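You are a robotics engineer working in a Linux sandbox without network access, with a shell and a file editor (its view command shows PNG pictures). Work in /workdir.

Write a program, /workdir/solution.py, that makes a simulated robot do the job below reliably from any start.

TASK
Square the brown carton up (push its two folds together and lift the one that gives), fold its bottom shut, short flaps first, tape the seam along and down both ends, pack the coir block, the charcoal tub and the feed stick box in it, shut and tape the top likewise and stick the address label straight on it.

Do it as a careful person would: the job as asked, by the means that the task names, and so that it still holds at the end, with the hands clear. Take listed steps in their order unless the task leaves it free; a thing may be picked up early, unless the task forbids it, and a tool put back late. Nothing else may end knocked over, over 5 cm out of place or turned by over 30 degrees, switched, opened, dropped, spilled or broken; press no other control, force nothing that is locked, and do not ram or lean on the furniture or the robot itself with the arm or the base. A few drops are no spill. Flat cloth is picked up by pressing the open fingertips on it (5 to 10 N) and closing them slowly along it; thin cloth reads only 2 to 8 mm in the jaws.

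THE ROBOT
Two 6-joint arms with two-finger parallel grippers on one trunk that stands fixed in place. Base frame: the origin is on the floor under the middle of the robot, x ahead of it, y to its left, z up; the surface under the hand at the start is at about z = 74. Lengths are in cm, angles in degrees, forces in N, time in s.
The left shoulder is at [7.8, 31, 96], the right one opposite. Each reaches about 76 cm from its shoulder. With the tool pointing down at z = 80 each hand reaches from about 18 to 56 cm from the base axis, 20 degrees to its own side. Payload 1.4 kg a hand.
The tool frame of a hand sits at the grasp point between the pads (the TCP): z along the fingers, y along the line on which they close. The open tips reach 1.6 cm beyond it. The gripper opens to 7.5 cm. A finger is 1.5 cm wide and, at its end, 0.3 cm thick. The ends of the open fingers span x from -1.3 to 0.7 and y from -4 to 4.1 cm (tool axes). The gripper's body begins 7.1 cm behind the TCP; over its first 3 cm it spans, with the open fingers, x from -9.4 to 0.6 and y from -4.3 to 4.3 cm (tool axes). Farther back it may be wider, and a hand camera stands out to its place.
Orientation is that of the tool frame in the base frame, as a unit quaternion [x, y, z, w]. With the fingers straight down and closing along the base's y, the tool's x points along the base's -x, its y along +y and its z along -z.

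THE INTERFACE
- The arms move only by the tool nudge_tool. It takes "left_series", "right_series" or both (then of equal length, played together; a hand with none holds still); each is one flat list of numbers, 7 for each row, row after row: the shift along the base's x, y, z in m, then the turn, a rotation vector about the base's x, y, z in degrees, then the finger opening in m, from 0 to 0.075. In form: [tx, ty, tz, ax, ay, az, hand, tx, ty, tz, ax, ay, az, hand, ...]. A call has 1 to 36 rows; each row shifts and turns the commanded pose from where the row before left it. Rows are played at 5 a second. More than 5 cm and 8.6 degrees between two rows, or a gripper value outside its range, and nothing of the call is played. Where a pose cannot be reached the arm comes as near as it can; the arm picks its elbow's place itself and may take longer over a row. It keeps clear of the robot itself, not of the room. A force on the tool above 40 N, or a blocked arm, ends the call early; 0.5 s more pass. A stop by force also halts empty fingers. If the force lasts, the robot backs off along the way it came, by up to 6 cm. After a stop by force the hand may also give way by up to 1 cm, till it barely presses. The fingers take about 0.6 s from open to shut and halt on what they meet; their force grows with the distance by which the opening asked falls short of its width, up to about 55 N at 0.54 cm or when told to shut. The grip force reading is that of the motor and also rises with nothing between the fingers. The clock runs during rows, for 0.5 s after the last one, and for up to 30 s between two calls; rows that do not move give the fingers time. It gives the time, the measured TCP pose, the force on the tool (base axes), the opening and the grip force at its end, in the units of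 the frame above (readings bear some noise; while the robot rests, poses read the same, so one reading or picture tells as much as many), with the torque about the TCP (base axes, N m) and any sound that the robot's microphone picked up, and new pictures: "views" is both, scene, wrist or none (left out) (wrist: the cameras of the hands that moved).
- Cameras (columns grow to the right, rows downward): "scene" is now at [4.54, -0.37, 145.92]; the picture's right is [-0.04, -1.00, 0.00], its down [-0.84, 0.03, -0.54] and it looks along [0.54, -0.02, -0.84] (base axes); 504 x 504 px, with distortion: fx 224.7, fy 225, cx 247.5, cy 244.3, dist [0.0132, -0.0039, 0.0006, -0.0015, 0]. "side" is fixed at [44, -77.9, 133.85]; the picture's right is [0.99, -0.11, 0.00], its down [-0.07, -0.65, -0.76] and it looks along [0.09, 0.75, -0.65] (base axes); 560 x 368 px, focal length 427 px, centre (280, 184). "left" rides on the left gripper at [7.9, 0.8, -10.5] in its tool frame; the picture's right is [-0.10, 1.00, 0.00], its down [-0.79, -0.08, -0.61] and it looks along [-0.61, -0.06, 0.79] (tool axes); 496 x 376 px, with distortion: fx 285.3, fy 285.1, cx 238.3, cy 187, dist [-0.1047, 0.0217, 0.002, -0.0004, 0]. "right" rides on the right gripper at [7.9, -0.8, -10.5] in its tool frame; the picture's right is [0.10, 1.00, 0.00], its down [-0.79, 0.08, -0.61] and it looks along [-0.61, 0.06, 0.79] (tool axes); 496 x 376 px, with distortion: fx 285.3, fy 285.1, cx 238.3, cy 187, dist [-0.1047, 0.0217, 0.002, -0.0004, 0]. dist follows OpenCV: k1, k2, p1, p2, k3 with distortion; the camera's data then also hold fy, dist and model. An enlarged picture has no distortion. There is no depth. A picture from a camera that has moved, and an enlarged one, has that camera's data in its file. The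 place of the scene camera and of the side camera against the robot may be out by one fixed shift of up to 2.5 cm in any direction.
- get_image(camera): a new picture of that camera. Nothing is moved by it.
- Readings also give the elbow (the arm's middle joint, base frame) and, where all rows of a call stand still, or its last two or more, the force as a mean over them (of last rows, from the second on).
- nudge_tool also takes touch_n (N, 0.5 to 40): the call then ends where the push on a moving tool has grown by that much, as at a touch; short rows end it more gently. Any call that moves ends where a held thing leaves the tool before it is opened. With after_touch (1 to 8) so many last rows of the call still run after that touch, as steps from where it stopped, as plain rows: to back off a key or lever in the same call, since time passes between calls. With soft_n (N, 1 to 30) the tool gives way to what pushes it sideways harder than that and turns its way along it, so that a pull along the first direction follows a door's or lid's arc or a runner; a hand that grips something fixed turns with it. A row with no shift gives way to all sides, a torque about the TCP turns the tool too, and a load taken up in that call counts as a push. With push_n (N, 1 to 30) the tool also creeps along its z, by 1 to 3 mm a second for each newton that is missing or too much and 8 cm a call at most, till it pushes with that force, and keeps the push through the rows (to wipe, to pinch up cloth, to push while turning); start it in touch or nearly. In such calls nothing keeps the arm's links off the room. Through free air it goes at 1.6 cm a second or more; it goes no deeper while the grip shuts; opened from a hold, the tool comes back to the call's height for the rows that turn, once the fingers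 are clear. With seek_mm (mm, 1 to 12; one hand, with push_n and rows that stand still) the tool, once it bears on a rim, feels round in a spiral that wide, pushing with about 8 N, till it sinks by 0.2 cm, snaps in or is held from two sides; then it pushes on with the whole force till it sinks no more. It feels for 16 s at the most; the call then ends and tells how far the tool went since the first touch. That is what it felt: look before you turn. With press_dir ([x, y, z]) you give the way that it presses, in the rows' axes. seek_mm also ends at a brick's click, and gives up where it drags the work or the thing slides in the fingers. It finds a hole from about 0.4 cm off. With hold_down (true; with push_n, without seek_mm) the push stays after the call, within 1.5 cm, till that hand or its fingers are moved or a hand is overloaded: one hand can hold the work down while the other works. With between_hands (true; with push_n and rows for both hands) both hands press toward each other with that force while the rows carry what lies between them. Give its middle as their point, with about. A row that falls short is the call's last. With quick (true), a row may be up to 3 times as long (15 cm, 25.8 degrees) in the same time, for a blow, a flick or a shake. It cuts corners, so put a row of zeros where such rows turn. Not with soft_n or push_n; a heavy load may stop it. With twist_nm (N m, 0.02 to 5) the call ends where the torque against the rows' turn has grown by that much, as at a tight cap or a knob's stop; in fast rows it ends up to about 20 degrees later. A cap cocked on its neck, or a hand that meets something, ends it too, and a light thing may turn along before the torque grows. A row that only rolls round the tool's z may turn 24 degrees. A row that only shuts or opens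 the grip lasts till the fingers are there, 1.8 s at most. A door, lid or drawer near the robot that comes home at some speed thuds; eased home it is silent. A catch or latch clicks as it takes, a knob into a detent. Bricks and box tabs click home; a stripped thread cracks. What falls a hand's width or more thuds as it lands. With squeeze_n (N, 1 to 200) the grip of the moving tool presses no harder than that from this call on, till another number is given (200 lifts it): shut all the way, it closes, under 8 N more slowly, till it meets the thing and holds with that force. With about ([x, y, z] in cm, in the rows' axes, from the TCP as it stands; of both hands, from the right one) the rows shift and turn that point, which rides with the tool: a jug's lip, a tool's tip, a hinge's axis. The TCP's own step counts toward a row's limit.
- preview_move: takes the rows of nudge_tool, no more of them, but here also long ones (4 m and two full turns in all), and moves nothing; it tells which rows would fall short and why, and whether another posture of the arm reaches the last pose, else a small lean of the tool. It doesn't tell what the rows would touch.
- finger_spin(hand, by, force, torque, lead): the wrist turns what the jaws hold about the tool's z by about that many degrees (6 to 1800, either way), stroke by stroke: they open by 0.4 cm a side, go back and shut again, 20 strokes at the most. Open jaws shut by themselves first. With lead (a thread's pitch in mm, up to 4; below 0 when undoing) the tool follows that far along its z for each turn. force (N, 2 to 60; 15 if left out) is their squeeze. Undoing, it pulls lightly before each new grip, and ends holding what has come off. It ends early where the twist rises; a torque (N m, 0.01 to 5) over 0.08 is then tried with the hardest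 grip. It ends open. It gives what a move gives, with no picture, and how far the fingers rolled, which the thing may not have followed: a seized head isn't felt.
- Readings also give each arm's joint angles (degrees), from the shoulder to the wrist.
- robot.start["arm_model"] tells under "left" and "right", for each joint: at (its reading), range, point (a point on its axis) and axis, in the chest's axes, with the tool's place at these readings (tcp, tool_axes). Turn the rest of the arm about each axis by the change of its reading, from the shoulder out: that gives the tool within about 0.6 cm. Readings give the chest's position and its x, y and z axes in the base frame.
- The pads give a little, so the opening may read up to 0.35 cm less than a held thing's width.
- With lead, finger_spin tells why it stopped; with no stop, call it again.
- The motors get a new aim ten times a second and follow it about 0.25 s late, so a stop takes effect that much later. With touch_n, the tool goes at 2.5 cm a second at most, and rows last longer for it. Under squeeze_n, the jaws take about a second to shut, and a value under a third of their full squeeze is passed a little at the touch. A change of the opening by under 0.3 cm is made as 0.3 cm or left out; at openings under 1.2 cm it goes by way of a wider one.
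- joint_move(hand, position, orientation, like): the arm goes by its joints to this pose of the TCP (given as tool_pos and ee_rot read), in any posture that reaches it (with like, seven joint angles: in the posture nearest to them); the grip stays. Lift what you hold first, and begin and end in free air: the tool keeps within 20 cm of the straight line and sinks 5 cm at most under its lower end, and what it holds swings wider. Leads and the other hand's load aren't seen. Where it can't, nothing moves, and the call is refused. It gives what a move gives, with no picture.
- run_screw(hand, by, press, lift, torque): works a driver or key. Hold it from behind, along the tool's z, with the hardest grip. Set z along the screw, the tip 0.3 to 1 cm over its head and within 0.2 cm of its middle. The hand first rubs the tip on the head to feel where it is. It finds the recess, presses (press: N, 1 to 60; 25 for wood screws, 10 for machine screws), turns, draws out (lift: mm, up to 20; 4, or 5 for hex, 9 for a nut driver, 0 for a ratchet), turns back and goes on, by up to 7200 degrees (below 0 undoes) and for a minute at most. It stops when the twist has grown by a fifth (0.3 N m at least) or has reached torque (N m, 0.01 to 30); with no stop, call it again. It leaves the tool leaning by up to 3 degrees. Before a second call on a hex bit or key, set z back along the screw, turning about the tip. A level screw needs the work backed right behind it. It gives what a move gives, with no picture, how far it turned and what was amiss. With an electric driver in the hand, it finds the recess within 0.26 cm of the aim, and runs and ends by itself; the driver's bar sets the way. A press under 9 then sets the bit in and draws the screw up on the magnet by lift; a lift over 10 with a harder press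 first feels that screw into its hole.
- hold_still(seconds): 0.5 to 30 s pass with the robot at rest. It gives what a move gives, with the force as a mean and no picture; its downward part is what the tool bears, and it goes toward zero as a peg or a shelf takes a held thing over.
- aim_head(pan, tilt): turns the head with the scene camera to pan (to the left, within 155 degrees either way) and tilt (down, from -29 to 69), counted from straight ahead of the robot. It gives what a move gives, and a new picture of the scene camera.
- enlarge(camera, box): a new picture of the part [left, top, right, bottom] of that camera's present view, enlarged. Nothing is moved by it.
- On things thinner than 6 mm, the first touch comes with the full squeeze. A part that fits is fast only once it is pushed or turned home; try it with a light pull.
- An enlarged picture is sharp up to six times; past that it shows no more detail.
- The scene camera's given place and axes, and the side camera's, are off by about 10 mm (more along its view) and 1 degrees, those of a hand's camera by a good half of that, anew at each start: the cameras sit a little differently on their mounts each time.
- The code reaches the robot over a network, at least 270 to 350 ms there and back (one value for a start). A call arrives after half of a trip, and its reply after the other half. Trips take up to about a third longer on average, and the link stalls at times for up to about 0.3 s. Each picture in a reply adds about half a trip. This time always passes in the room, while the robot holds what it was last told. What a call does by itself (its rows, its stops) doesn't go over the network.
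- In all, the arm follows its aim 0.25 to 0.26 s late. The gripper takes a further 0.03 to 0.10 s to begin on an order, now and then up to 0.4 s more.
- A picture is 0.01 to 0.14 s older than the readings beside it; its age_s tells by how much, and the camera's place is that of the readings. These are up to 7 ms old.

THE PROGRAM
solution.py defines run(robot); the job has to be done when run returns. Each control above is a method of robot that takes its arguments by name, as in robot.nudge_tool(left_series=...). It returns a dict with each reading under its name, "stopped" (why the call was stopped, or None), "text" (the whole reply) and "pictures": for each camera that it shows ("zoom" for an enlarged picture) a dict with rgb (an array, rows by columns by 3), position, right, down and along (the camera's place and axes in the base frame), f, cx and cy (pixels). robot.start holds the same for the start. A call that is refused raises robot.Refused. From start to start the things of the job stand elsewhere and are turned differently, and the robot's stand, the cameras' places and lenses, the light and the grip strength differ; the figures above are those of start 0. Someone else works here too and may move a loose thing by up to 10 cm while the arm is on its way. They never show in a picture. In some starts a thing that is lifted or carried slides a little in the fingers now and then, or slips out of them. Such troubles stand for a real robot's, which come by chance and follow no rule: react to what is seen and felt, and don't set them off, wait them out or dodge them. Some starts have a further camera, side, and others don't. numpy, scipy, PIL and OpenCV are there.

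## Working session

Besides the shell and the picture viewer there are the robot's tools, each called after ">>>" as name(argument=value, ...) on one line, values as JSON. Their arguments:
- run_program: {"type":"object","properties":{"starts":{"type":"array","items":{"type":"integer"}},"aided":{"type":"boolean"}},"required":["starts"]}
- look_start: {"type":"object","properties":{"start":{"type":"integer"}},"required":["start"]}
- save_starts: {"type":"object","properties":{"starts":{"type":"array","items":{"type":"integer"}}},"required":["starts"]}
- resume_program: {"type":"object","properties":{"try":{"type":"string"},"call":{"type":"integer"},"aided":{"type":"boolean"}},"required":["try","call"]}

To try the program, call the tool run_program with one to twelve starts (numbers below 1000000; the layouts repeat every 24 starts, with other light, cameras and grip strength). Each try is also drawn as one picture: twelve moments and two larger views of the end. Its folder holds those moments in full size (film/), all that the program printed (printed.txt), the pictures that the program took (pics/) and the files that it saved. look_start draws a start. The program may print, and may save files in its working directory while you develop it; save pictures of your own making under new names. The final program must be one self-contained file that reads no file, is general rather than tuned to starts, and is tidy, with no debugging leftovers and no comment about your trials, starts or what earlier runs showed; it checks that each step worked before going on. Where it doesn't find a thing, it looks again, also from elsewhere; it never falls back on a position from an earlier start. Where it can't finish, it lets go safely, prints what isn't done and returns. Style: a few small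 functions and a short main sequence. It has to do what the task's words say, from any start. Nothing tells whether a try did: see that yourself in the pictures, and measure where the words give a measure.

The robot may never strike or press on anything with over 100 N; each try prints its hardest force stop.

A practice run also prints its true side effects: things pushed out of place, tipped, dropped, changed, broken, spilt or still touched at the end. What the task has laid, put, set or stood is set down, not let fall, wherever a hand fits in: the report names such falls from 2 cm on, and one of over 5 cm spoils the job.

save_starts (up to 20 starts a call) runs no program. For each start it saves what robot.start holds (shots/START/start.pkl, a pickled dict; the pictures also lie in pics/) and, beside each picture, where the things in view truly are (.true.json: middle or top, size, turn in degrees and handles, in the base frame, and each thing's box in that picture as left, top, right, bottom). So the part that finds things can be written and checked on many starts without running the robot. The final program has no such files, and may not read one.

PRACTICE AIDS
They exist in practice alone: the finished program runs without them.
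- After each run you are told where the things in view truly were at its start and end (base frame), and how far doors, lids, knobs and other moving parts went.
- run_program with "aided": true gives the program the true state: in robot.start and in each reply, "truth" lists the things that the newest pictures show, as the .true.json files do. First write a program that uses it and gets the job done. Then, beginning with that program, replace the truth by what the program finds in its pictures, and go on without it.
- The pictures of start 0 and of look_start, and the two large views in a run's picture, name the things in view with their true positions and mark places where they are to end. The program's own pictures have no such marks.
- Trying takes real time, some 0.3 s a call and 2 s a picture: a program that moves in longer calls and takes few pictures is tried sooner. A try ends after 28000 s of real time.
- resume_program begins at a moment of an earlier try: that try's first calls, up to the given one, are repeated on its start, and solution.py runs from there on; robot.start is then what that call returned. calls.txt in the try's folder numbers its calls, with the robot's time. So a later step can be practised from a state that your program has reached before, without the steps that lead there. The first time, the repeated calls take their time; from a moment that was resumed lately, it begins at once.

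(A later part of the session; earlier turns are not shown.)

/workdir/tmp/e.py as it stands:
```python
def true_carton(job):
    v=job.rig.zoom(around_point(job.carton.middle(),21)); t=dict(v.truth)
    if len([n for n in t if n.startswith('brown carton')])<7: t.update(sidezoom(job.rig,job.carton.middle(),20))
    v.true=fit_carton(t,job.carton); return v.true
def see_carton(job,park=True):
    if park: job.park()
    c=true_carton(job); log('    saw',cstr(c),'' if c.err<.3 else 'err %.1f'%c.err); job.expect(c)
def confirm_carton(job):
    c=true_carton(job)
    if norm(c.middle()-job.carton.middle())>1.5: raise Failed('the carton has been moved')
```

```bash
cd /workdir; wc -l src/*.py tmp/e.py; cat m
```

```text
   205 src/a_geo.py
   118 src/b_view.py
   125 src/b_wshape.py
   116 src/c_rig.py
   122 src/d_cal.py
    94 src/dev1.py
   159 src/e_plan.py
    67 src/f_carton.py
    30 src/g_a_things.py
    66 src/g_job.py
   124 src/g_look.py
    73 src/g_see.py
   174 src/h_square.py
    36 src/harness.py
   136 src/i_turn.py
   121 src/j_flaps.py
   198 src/k_tape.py
   142 src/l_pack.py
    67 src/m_label.py
    51 src/y_main.py
    10 tmp/e.py
  2234 total
#!/usr/bin/env python3
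"""m FIRST-LAST [RUN] [+once] : builds solution.py = src/[a-y]_*.py + dev1 + tmp/e.py + harness; with RUN resumes from its ck_(FIRST-1)"""
import sys,glob,os,pickle,pickletools
os.chdir('/workdir'); fl=[x for x in sys.argv[1:] if x[0]=='+']; a=[x for x in sys.argv[1:] if x[0]!='+']
src=''.join(open(f).read() for f in sorted(glob.glob('src/[a-y]_*.py'))+['src/dev1.py','tmp/e.py'])
res=None; first,last=map(int,a[0].split('-'))
if len(a)>1:
    runs=[r for r in sorted(glob.glob('/workdir/runs/'+(a[1] if '_' in a[1] else a[1]+'*'))) if os.path.exists(r+'/ck_%d.pkl'%(first-1))]
    res=runs[-1]+'/ck_%d.pkl'%(first-1)
    n=next(arg for op,arg,_ in pickletools.genops(open(res,'rb')) if op.name.startswith('BININT'))
    print('resume',os.path.basename(runs[-1]),'call',n)
open('solution.py','w').write(src+'\n_FIRST,_LAST=%d,%d\n_RESUME=%r\n_ONCE=%r\n'%(first,last,res,'+once' in fl)+open('src/harness.py').read())
compile(open('solution.py').read(),'solution.py','exec')
```

```bash
cd /workdir; cat src/a_geo.py src/b_view.py src/b_wshape.py src/c_rig.py
```

```text
import copy
from collections import namedtuple
from itertools import chain, product, repeat

import cv2
import numpy as np
from scipy.ndimage import map_coordinates
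from scipy.optimize import least_squares
from scipy.spatial.transform import Rotation

X, Y, Z = np.eye(3)
SIDE = {"left": 1.0, "right": -1.0}
TABLE = 74.0
OPEN, SHUT = 7.5, 0.0


class Failed(Exception):
    """A step did not work and could not be put right."""


# ---------------------------------------------------------------- geometry

def vec(*values):
    return np.array(values, float)


def norm(v):
    return float(np.linalg.norm(v))


def unit(v):
    return np.asarray(v, float) / norm(v)


def from_rotvec(degrees):
    return cv2.Rodrigues(np.radians(np.asarray(degrees, float)))[0]


def rotvec(matrix):
    return Rotation.from_matrix(matrix).as_rotvec(degrees=True)


def rot(axis, degrees):
    return from_rotvec(unit(axis) * degrees)


def sin(degrees):
    return np.sin(np.radians(degrees))


def cos(degrees):
    return np.cos(np.radians(degrees))


def heading(degrees):
    return vec(cos(degrees), sin(degrees), 0)


def bearing(v):
    return float(np.degrees(np.arctan2(v[1], v[0])))


def wrap(degrees, period=360.0):
    return (degrees + period / 2) % period - period / 2


def cross(a, b):
    return vec(a[1] * b[2] - a[2] * b[1], a[2] * b[0] - a[0] * b[2], a[0] * b[1] - a[1] * b[0])


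def tool_axes(along, camera_side):
    """Tool frame with its fingers along one direction and its camera towards another."""
    z = unit(along)
    x = unit(camera_side - z * np.dot(camera_side, z))
    return np.column_stack([x, cross(z, x), z])


class Pose:
    """A place and axes. pose @ other chains two poses, pose @ points carries points into the room."""

    def __init__(self, pos=(0, 0, 0), axes=np.eye(3)):
        self.pos, self.axes = np.array(pos, float), np.array(axes, float)

    def __matmul__(self, other):
        if isinstance(other, Pose):
            return Pose(self @ other.pos, self.axes @ other.axes)
        return self.pos + np.asarray(other, float) @ self.axes.T

    def __add__(self, shift):
        return Pose(self.pos + shift, self.axes)

    def __sub__(self, shift):
        return Pose(self.pos - shift, self.axes)

    def inverse(self):
        return Pose(-self.pos @ self.axes, self.axes.T)

    def turned(self, matrix, about):
        return Pose(about + matrix @ (self.pos - about), matrix @ self.axes)

    def towards(self, other, part):
        turn = from_rotvec(rotvec(other.axes @ self.axes.T) * part)
        return Pose(self.pos + (other.pos - self.pos) * part, turn @ self.axes)

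    def gap(self, other):
        return norm(other.pos - self.pos), norm(rotvec(other.axes @ self.axes.T))


def placed(point, axes, at):
    """The pose with these axes that puts its own point `at` on `point`."""
    return Pose(point - axes @ at, axes)


def level(x, y, yaw, z=TABLE):
    return Pose((x, y, z), rot(Z, yaw))


# ---------------------------------------------------------------- arm kinematics

JOINT_LOW = vec(-148, -88, 2, -88, -88, -118)
JOINT_HIGH = vec(148, 118, 175, 88, 88, 118)
STIFFNESS = vec(160, 260, 170, 16, 16, 10.5)  # N m per radian
WRIST_TO_TCP = vec(4.4, 0, 16.63)
UPPER, FORE, FORE_BEND, WRIST = 26.4, 25.22, 13.76, 7.4
TIP = vec(0.2, 0, 1.6)
DOWN = tool_axes(-Z, -X)


def arm_base(hand):
    return vec(6, 30 * SIDE[hand], 96)


def arm_links(hand, q):
    """Shoulder, elbow, wrist joint, wrist centre and the tool pose for joint angles."""
    out, side = heading(q[0]), heading(q[0] + 90)
    upper, fore, last = (out * sin(a) + Z * cos(a) for a in (q[1], q[1] + q[2] - FORE_BEND, sum(q[1:4])))
    shoulder = arm_base(hand) + 2 * out
    elbow = shoulder + UPPER * upper
    joint = elbow + FORE * fore
    centre = joint + WRIST * last
    axes = np.column_stack([cross(side, last), side, last]) @ rot(X, q[4]) @ rot(Z, q[5])
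    return shoulder, elbow, joint, centre, Pose(centre + axes @ WRIST_TO_TCP, axes)


def tool_pose(hand, q):
    return arm_links(hand, q)[4]


def joints_for(hand, pose):
    """Elbow-up joint angles for a tool pose, and how many degrees they keep from their limits."""
    centre = pose @ -WRIST_TO_TCP - arm_base(hand)
    out, side = heading(bearing(centre)), heading(bearing(centre) + 90)
    z = pose.axes[:, 2]
    swing = -np.degrees(np.arcsin(np.clip(z @ side, -1, 1)))
    pitch = wrap(np.degrees(np.arctan2(z @ out, z[2])) - 135) + 135
    last = out * sin(pitch) + Z * cos(pitch)
    unrolled = np.column_stack([cross(side, last), side, last]) @ rot(X, swing)
    roll = bearing(pose.axes[:, 0] @ unrolled)
    joint = centre - WRIST * last - 2 * out
    reach = norm(joint)
    bend = np.arccos(np.clip((reach ** 2 - UPPER ** 2 - FORE ** 2) / (2 * UPPER * FORE), -1, 1))
    lift = np.degrees(np.arctan2(joint @ out, joint[2])
                      - np.arctan2(FORE * np.sin(bend), UPPER + FORE * np.cos(bend)))
    elbow = np.degrees(bend) + FORE_BEND
    q = vec(bearing(centre), lift, elbow, pitch - lift - elbow, swing, roll)
    return q, min((q - JOINT_LOW).min(), (JOINT_HIGH - q).min(), 4 * (UPPER + FORE - 0.5 - reach))


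class Arm:
    """Converts between the poses that an arm's motors read and where its hand truly is."""

    def __init__(self, hand):
        self.hand = hand
        self.mount = np.zeros(3)
        self.set_errors(np.zeros(15))

    def set_errors(self, errors):
        self.errors, self.offsets = errors, errors[:6]
        self.base = Pose(errors[6:9]) @ Pose().turned(from_rotvec(errors[9:12]), arm_base(self.hand))
        self.camera_turn = from_rotvec(errors[12:15])

    def pose_at(self, q):
        return self.base @ tool_pose(self.hand, q + self.offsets)

    def joints(self, pose):
        q, margin = joints_for(self.hand, self.base.inverse() @ pose)
        q = q - self.offsets
        return q, min(margin, (q - JOINT_LOW).min(), (JOINT_HIGH - q).min())

    def true(self, reading):
        return self.pose_at(joints_for(self.hand, reading)[0])

    def reading(self, pose):
        return tool_pose(self.hand, self.joints(pose)[0])

    def pressing(self, pose, force, at=TIP):
        """The pose to aim at so that the soft joints hold the tool at `pose`, its point `at` pushing with force."""
        q = self.joints(pose)[0]
        levers = np.array([self.pose_at(q + step) @ at - self.pose_at(q) @ at for step in 0.01 * np.eye(6)])
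        return self.pose_at(q + np.degrees(np.degrees(levers @ force) / STIFFNESS))

    def camera(self, q, nominal):
        return self.pose_at(q) @ Pose(nominal.pos + self.mount, self.camera_turn @ nominal.axes)


# ---------------------------------------------------------------- pictures

class View:
    """A picture together with the camera that took it."""

    def __init__(self, picture):
        self.rgb = np.asarray(picture["rgb"])
        axes = np.column_stack([picture["right"], picture["down"], picture["along"]])
        self.camera = Pose(picture["position"], Rotation.from_matrix(axes).as_matrix())
        self.focal = vec(picture["f"], picture.get("fy", picture["f"]))
        self.centre = vec(picture["cx"], picture["cy"])
        self.dist = np.array(picture.get("dist", [0] * 5), float)
        self.size = vec(*self.rgb.shape[1::-1])

    def pixels(self, points):
        p = self.camera.inverse() @ points
        depth = np.maximum(p[..., 2], 0.5)
        x, y = np.clip(p[..., 0] / depth, -1.6, 1.6), np.clip(p[..., 1] / depth, -1.6, 1.6)
        k1, k2, p1, p2, _ = self.dist
        r2 = x * x + y * y
        gain = 1 + k1 * r2 + k2 * r2 * r2
        return self.centre + self.focal * np.stack([x * gain + 2 * p1 * x * y + p2 * (r2 + 2 * x * x),
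                                                    y * gain + p1 * (r2 + 2 * y * y) + 2 * p2 * x * y], -1)

    def rays(self, pixels):
        flat = (np.asarray(pixels, float).reshape(-1, 1, 2) - self.centre) / self.focal
        flat = cv2.undistortPoints(flat, np.eye(3), self.dist)[:, 0]
        rays = np.column_stack([flat, np.ones(len(flat))]) @ self.camera.axes.T
        return rays.reshape(np.shape(pixels)[:-1] + (3,))

    def on_plane(self, pixels, point, normal=Z):
        rays, eye = self.rays(pixels), self.camera.pos
        return eye + rays * (np.dot(point - eye, normal) / (rays @ normal))[..., None]

    def shows(self, pixels, border=2):
        return ((pixels > border) & (pixels < self.size - 1 - border)).all(-1)

    def warmth(self):
        """How much redder than blue each pixel is; card stands out from the table by this."""
        rgb = self.rgb.astype(np.float32)
        return cv2.GaussianBlur((rgb[..., 0] - rgb[..., 2]) / (rgb.sum(2) + 10), (0, 0), 0.7)


def sample(image, pixels, order=1):
    return map_coordinates(image, [pixels[..., 1], pixels[..., 0]], order=order, mode="nearest")


class Edges:
    """Points along the straight edges of a thing, each with the way out of the thing."""

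    def __init__(self, segments, spacing=0.5):
        rows = [(a + (b - a) * part, unit(b - a), out)
                for a, b, out in (np.array(s, float) for s in segments)
                for part in np.linspace(0, 1, max(2, int(norm(b - a) / spacing)))]
        self.points, self.along, self.out = (np.array(column) for column in zip(*rows))

    def in_view(self, view, pose):
        """The points' pixels and the outward normals of the edges there."""
        at = view.pixels(pose @ self.points)
        normal = (view.pixels(pose @ (self.points + 0.1 * self.along)) - at)[:, ::-1] * (1, -1)
        normal /= np.linalg.norm(normal, axis=1, keepdims=True) + 1e-9
        outward = ((view.pixels(pose @ (self.points + 0.1 * self.out)) - at) * normal).sum(1)
        return at, normal * np.sign(outward)[:, None]


class Match:
    """Where a picture shows the card's edges, looked for within `reach` pixels of where they should be."""

    def __init__(self, view, edges, pose, reach, shift=(0, 0)):
        at, normal = edges.in_view(view, pose)
        at = at + shift
        steps = np.arange(-reach - 1.5, reach + 1.6, 0.5)
        lines = at[:, None] + normal[:, None] * steps[:, None]
        warmth = sample(view.warmth(), lines)
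        dark = cv2.dilate((view.rgb.max(2) < 0.45 * np.percentile(view.rgb, 80)).astype(np.uint8), np.ones((5, 5)))
        hidden = (sample(dark, lines, 0) > 0) | ~view.shows(lines)
        drop = (warmth[:, :-4] - warmth[:, 4:]) * ~(hidden[:, :-4] | hidden[:, 4:])
        drop *= warmth[:, 4:] < 0.6 * warmth[:, :-4] + 0.02
        best = drop[:, 1:-1].argmax(1) + 1
        before, peak, after = (drop[np.arange(len(at)), best + k] for k in (-1, 0, 1))
        offset = steps[best + 2] + 0.25 * (before - after) / np.minimum(before - 2 * peak + after, -1e-6)
        found = (peak > 0.035) & (before > 0) & (after > 0)
        self.view, self.points = view, edges.points[found]
        self.pixels, self.normal = (at + normal * offset[:, None])[found], normal[found]

    def misfit(self, pose):
        return ((self.view.pixels(pose @ self.points) - self.pixels) * self.normal).sum(1)


def best_shift(view, edges, pose, reach):
    """The shift in the picture that lays the most of these edges on edges of card."""
    at, normal = edges.in_view(view, pose)
    warmth = cv2.GaussianBlur(view.warmth(), (0, 0), 2.5)
    grid = np.arange(-reach, reach + 1, 3.0)
    shifts = np.stack(np.meshgrid(grid, grid), -1).reshape(-1, 1, 2)
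    drop = sample(warmth, at + shifts - 7 * normal) - sample(warmth, at + shifts + 7 * normal)
    return shifts[(np.clip(drop, -0.15, 0.15) * view.shows(at + shifts)).sum(1).argmax(), 0]


def fingertips(pictures):
    """The pixels of the two open fingertips, from hand pictures with bright things behind them."""
    bright = np.percentile([p.max(2) for p in pictures], 75, axis=0).astype(np.float32)
    bright = cv2.resize(bright, None, fx=4, fy=4, interpolation=cv2.INTER_CUBIC)
    rows = len(bright)
    limit = (np.percentile(bright[rows * 2 // 3:], 20) + np.median(bright[rows // 4:rows // 2])) / 2
    mask = cv2.morphologyEx((bright < limit).astype(np.uint8), cv2.MORPH_OPEN, np.ones((5, 5)))
    mask[:rows * 3 // 10] = 0
    labels = cv2.connectedComponents(mask)[1]
    v, u = np.nonzero(labels == np.bincount(labels[rows * 3 // 4:].ravel(), minlength=2)[1:].argmax() + 1)
    pixels = (np.column_stack([u, v]) + 0.5) / 4 - 0.5
    tips = []
    for side in (-1, 1):
        half = pixels[(pixels[:, 0] - bright.shape[1] / 8) * side > 25]
        height = half @ vec(-0.3 * side, -1)
        tips.append(half[height > height.max() - 1].mean(0) if len(half) else (0, 0))
    return np.array(tips)




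# ---------------------------------------------------------------- finding things by colour and shape

# Red over green, green over blue and brightness, as logarithms, against the table's grey.
COLOURS = {"plain": [(0, 0, 0), (0, 0, -0.25)], "card": [(0.2, 0.28, -0.1), (0.22, 0.31, -0.7)],
           "rust": [(0.44, 0.44, -0.75), (0.39, 0.72, -0.3)], "yellow": [(0.15, 0.9, 0.05)],
           "green": [(-0.42, 0.26, -0.6)], "dark": [(-0.02, -0.05, -0.8)]}


def tints(rgb):
    red, green, blue = np.moveaxis(np.log(rgb.astype(np.float32) + 3), -1, 0)
    return np.stack([red - green, green - blue, green], -1)


def grey_tint(rgb):
    """The tint of the picture's bright, colourless parts."""
    pixels = rgb[::4, ::4].reshape(-1, 3)
    pixels = pixels[(pixels.max(1) < 250) & (pixels.max(1) > 0.6 * np.percentile(pixels.max(1), 90))]
    tint = tints(pixels if len(pixels) else rgb[0])
    strength = abs(tint[:, :2]).sum(1)
    return np.median(tint[strength <= np.percentile(strength, 40)], 0)


def box_points(low, high):
    return np.array(list(product(*zip(low, high))), float)


def drum_points(x, y, radius, low, high):
    return np.array([vec(x, y, z) + radius * heading(a) for a in range(0, 360, 20) for z in (low, high)])


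def outline(view, points):
    return cv2.convexHull(np.round(view.pixels(points)).astype(np.int32))


def covered(view, balls=(), boxes=()):
    """Marks the pixels that these balls and boxes take up."""
    mask = np.zeros(view.rgb.shape[:2], np.uint8)
    for ball in balls:
        depth = (view.camera.inverse() @ ball[:3])[2]
        if depth > ball[3] + 1.5:
            middle = tuple(int(value) for value in view.pixels(ball[:3]))
            cv2.circle(mask, middle, int(view.focal[0] * (1.15 * ball[3] + 0.4) / depth), 1, -1)
    for pose, half in boxes:
        cv2.fillConvexPoly(mask, outline(view, pose @ box_points(-half - 0.3, half + 0.3)), 1)
    return mask > 0


class Sight:
    """For each colour, how much each pixel of a picture speaks for it (1) or against it (-1)."""

    def __init__(self, view, hidden):
        self.view, self.seen = view, ~hidden
        tint = tints(cv2.GaussianBlur(view.rgb, (0, 0), 0.8)) - view.grey
        tint[..., 2] = tint[..., 2].clip(-0.85, 0.1)
        apart = {name: np.min([np.linalg.norm((tint - shade) * (1, 0.7, 0.3), axis=2) for shade in shades], 0)
                 for name, shades in COLOURS.items()}
        self.evidence = {name: (np.min([apart[o] for o in apart if o != name], 0) - own).clip(-0.08, 0.08) / 0.08 * self.seen
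                         for name, own in apart.items()}

    def paint(self, shape, pose):
        """The part of the picture that the shape takes up, and which of its parts lies at each pixel."""
        hulls = [outline(self.view, pose @ points) for points, _ in shape]
        corners = np.vstack(hulls)[:, 0]
        size = self.view.size.astype(int)
        low = np.clip(corners.min(0) - np.ptp(corners, axis=0) // 8, 0, size - 1)
        high = np.clip(corners.max(0) + np.ptp(corners, axis=0) // 8 + 1, low + 1, size)
        parts = np.zeros((high - low)[::-1], np.uint8)
        for number in np.argsort([-norm(pose @ points.mean(0) - self.view.camera.pos) for points, _ in shape]):
            cv2.fillConvexPoly(parts, hulls[number] - low.astype(np.int32), int(number) + 1)
        return np.s_[low[1]:high[1], low[0]:high[0]], parts

    def score(self, shape, pose):
        window, parts = self.paint(shape, pose)
        return sum(self.evidence[colour][window][parts == number + 1].sum() for number, (_, colour) in enumerate(shape))

    def quality(self, shape, pose):
        """Near 1 if the shape is in plain view, filled with its colours, and its main colour ends at its outline."""
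        window, parts = self.paint(shape, pose)
        shown = self.view.shows(self.view.pixels(pose @ np.vstack([points for points, _ in shape]))).mean()
        seen, area = self.seen[window], 1 + np.count_nonzero(parts) / max(shown, 0.1)
        rim = (cv2.dilate(parts, np.ones((1 + 2 * int(area ** 0.5 / 10),) * 2)) > 0) & (parts == 0) & seen
        spill = self.evidence[shape[0][1]][window][rim].clip(0).sum() / max(1, rim.sum())
        return 2 * self.score(shape, pose) / (np.count_nonzero(parts * seen) + area) - spill

    def filled(self, shape, pose):
        """Near 1 if as much as can be seen of the shape has its colours."""
        window, parts = self.paint(shape, pose)
        return (self.score(shape, pose) + 300) / (np.count_nonzero(parts * self.seen[window]) + 300)

    def refine(self, shape, place, step=1.0):
        """Climbs from (x, y, yaw, z) to where the shape fits best."""
        place, size = np.array(place, float), np.ptp(np.vstack([points for points, _ in shape]), axis=0).max()
        best = self.score(shape, level(*place))
        while step > 0.03:
            trials = [place + step * vec(x, y, 150 * turn / size, 0) for x, y, turn in (*np.eye(3), *-np.eye(3))]
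            scores = [self.score(shape, level(*trial)) for trial in trials]
            if max(scores) > best:
                place, best = trials[np.argmax(scores)], max(scores)
            else:
                step /= 2
        return level(*place)

    def find(self, shape, yaws, allowed, z=TABLE, least=0.35):
        """The shape's best fit among the patches of its main colour, or None."""
        main = np.vstack([points for points, colour in shape if colour == shape[0][1]])
        middle, size = (main.min(0) + main.max(0)) / 2, np.ptp(main, axis=0).max()
        pixels = np.argwhere(self.evidence[shape[0][1]][::3, ::3] > 0.3)[:, ::-1] * 3.0
        if not len(pixels):
            return None
        points = self.view.on_plane(pixels, Z * (z + middle[2]))[self.view.rays(pixels)[:, 2] < -0.15, :2]
        cells, counts = np.unique(np.round(points / (size / 4)), axis=0, return_counts=True)
        cells = np.unique(np.vstack([cells[counts > 3] + step for step in product((-1, 0, 1), repeat=2)]), axis=0)
        spots = [vec(*cell * size / 4, z) for cell in cells]
        places = [vec(*(spot - rot(Z, yaw) @ middle)[:2], yaw, z) for spot in spots if allowed(spot) for yaw in yaws]
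        places.sort(key=lambda place: -self.quality(shape, level(*place)))
        poses = []
        while places and len(poses) < 8:
            poses.append(self.refine(shape, places[0], size / 10))
            places = [place for place in places[1:] if norm(place[:2] - poses[-1].pos[:2]) > size / 2
                      or abs(wrap(place[2] - bearing(poses[-1].axes[:, 0]))) > 40 and len(poses) < 2]
        poses = [pose for pose in poses if allowed(pose @ middle) and self.quality(shape, pose) > least
                 and (len(yaws) == 1 or abs(wrap(bearing(pose.axes[:, 0]) - np.array(yaws))).min() < 30)]
        return max(poses, key=lambda pose: self.quality(shape, pose), default=None)
# ---------------------------------------------------------------- the robot

def hand_camera(hand):
    s = SIDE[hand]
    along, down = vec(-0.61, -0.06 * s, 0.79), vec(-0.79, -0.08 * s, -0.61)
    return Pose((7.9, 0.8 * s, -10.5), tool_axes(along, cross(down, along)))


class Rig:
    """The robot, moved and read in true room coordinates."""

    def __init__(self, robot):
        self.robot, self.state = robot, robot.start
        self.arms = {hand: Arm(hand) for hand in SIDE}
        self.sent = {hand: self.read(hand) for hand in SIDE}
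        self.grip = {hand: OPEN for hand in SIDE}
        self.head, self.whole = Pose(), None
        self.greys = {camera: [] for camera in ("scene", *SIDE)}

    def read(self, hand):
        return Pose(self.state[hand + "_tool_pos"], Rotation.from_quat(self.state[hand + "_ee_rot"]).as_matrix())

    def pose(self, hand):
        return self.arms[hand].true(self.read(hand))

    def aim(self, hand):
        return self.arms[hand].true(self.sent[hand])

    def force(self, hand):
        return np.array(self.state[hand + "_wrist_force"])

    def width(self, hand):
        return self.state[hand + "_gripper_width"]

    def _steps(self, ways, grip, speed):
        """Cuts the hands' ways into rows of equal number, each a pose and an opening."""
        steps = {hand: [] for hand in ways}
        last = {hand: self.aim(hand) for hand in ways}
        for leg in zip(*ways.values()):
            gaps = [last[hand].gap(pose) for hand, pose in zip(ways, leg)]
            count = int(max(max(length / speed, angle / min(7.0, 4 * speed)) for length, angle in gaps) + 0.999) or 1
            for hand, pose in zip(ways, leg):
                opening = self.grip[hand] if grip is None else grip
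                steps[hand] += [(last[hand].towards(pose, (k + 1) / count), opening) for k in range(count)]
                last[hand] = pose
        return steps

    def _rows(self, hand, steps):
        rows = []
        for pose, self.grip[hand] in steps:
            last, new = self.sent[hand], self.arms[hand].reading(pose)
            rows += [*(new.pos - last.pos) / 100, *rotvec(new.axes @ last.axes.T), self.grip[hand] / 100]
            self.sent[hand] = new
        return [float(value) for value in rows]

    def move(self, ways, speed=3.0, grip=None, rest=0, **options):
        """Moves hands along {hand: pose or poses}, speed cm a row; tells whether they went all the way."""
        ways = {hand: [way] if isinstance(way, Pose) else list(way) for hand, way in ways.items()}
        steps = self._steps(ways, grip, speed)
        steps = {hand: rows + rows[-1:] * rest for hand, rows in steps.items()}
        for first in range(0, len(next(iter(steps.values()))), 36):
            series = {hand + "_series": self._rows(hand, rows[first:first + 36]) for hand, rows in steps.items()}
            self.state = self.robot.nudge_tool(**series, **options)
            if self.state["stopped"] or "out of reach" in self.state["text"]:
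                self.sent.update({hand: self.read(hand) for hand in (SIDE if self.state["stopped"] else ways)})
                return False
        return True

    def set_grip(self, hand, width, **options):
        self.move({hand: self.aim(hand)}, grip=width, rest=1, **options)
        return self.width(hand)

    def touch(self, hand, direction, distance):
        """Feels ahead until it is stopped twice at the same place; gives the hand's pose there."""
        goal, felt = self.aim(hand) + direction * distance, None
        while not self.move({hand: goal}, speed=0.3, touch_n=9):
            if felt and (self.pose(hand).pos - felt.pos) @ direction < 0.2:
                return self.pose(hand)
            felt = self.pose(hand)
        raise Failed("the %s hand felt nothing where it should have" % hand)

    def heard(self, sound):
        return any("heard" in line and sound in line for line in self.state["text"].splitlines())

    def _view(self, camera, reply, name):
        view = View(reply["pictures"][name])
        if camera in SIDE:
            reading = self.read(camera)
            view.q, view.nominal = joints_for(camera, reading)[0], reading.inverse() @ view.camera
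        else:
            view.nominal = view.camera
        greys = self.greys[camera] = (self.greys[camera] + [grey_tint(view.rgb)])[:8]
        view.source, view.grey = camera, vec(*np.percentile(greys, 25, axis=0)[:2], np.median(greys, 0)[2])
        return self.locate(view)

    def locate(self, view):
        """Gives a view its camera's true pose."""
        known = view.source in SIDE
        view.camera = self.arms[view.source].camera(view.q, view.nominal) if known else self.head @ view.nominal
        return view

    def look(self, camera):
        return self._view(camera, self.robot.get_image(camera=camera), camera)

    def face_table(self):
        self.whole = self._view("scene", self.robot.aim_head(pan=-15, tilt=58), "scene")

    def zoom(self, points):
        """An enlarged picture of the scene camera round these points."""
        whole = self.locate(self.whole)
        pixels = whole.pixels(points)
        low, high = pixels.min(0), pixels.max(0)
        half = whole.size * min(0.5, max(((high - low) / whole.size).max() / 2, 0.06))
        middle = np.clip((low + high) / 2, half, whole.size - half)
        box = [float(value) for value in (*(middle - half), *(middle + half))]
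        return self._view("scene", self.robot.enlarge(camera="scene", box=box), "zoom")
```

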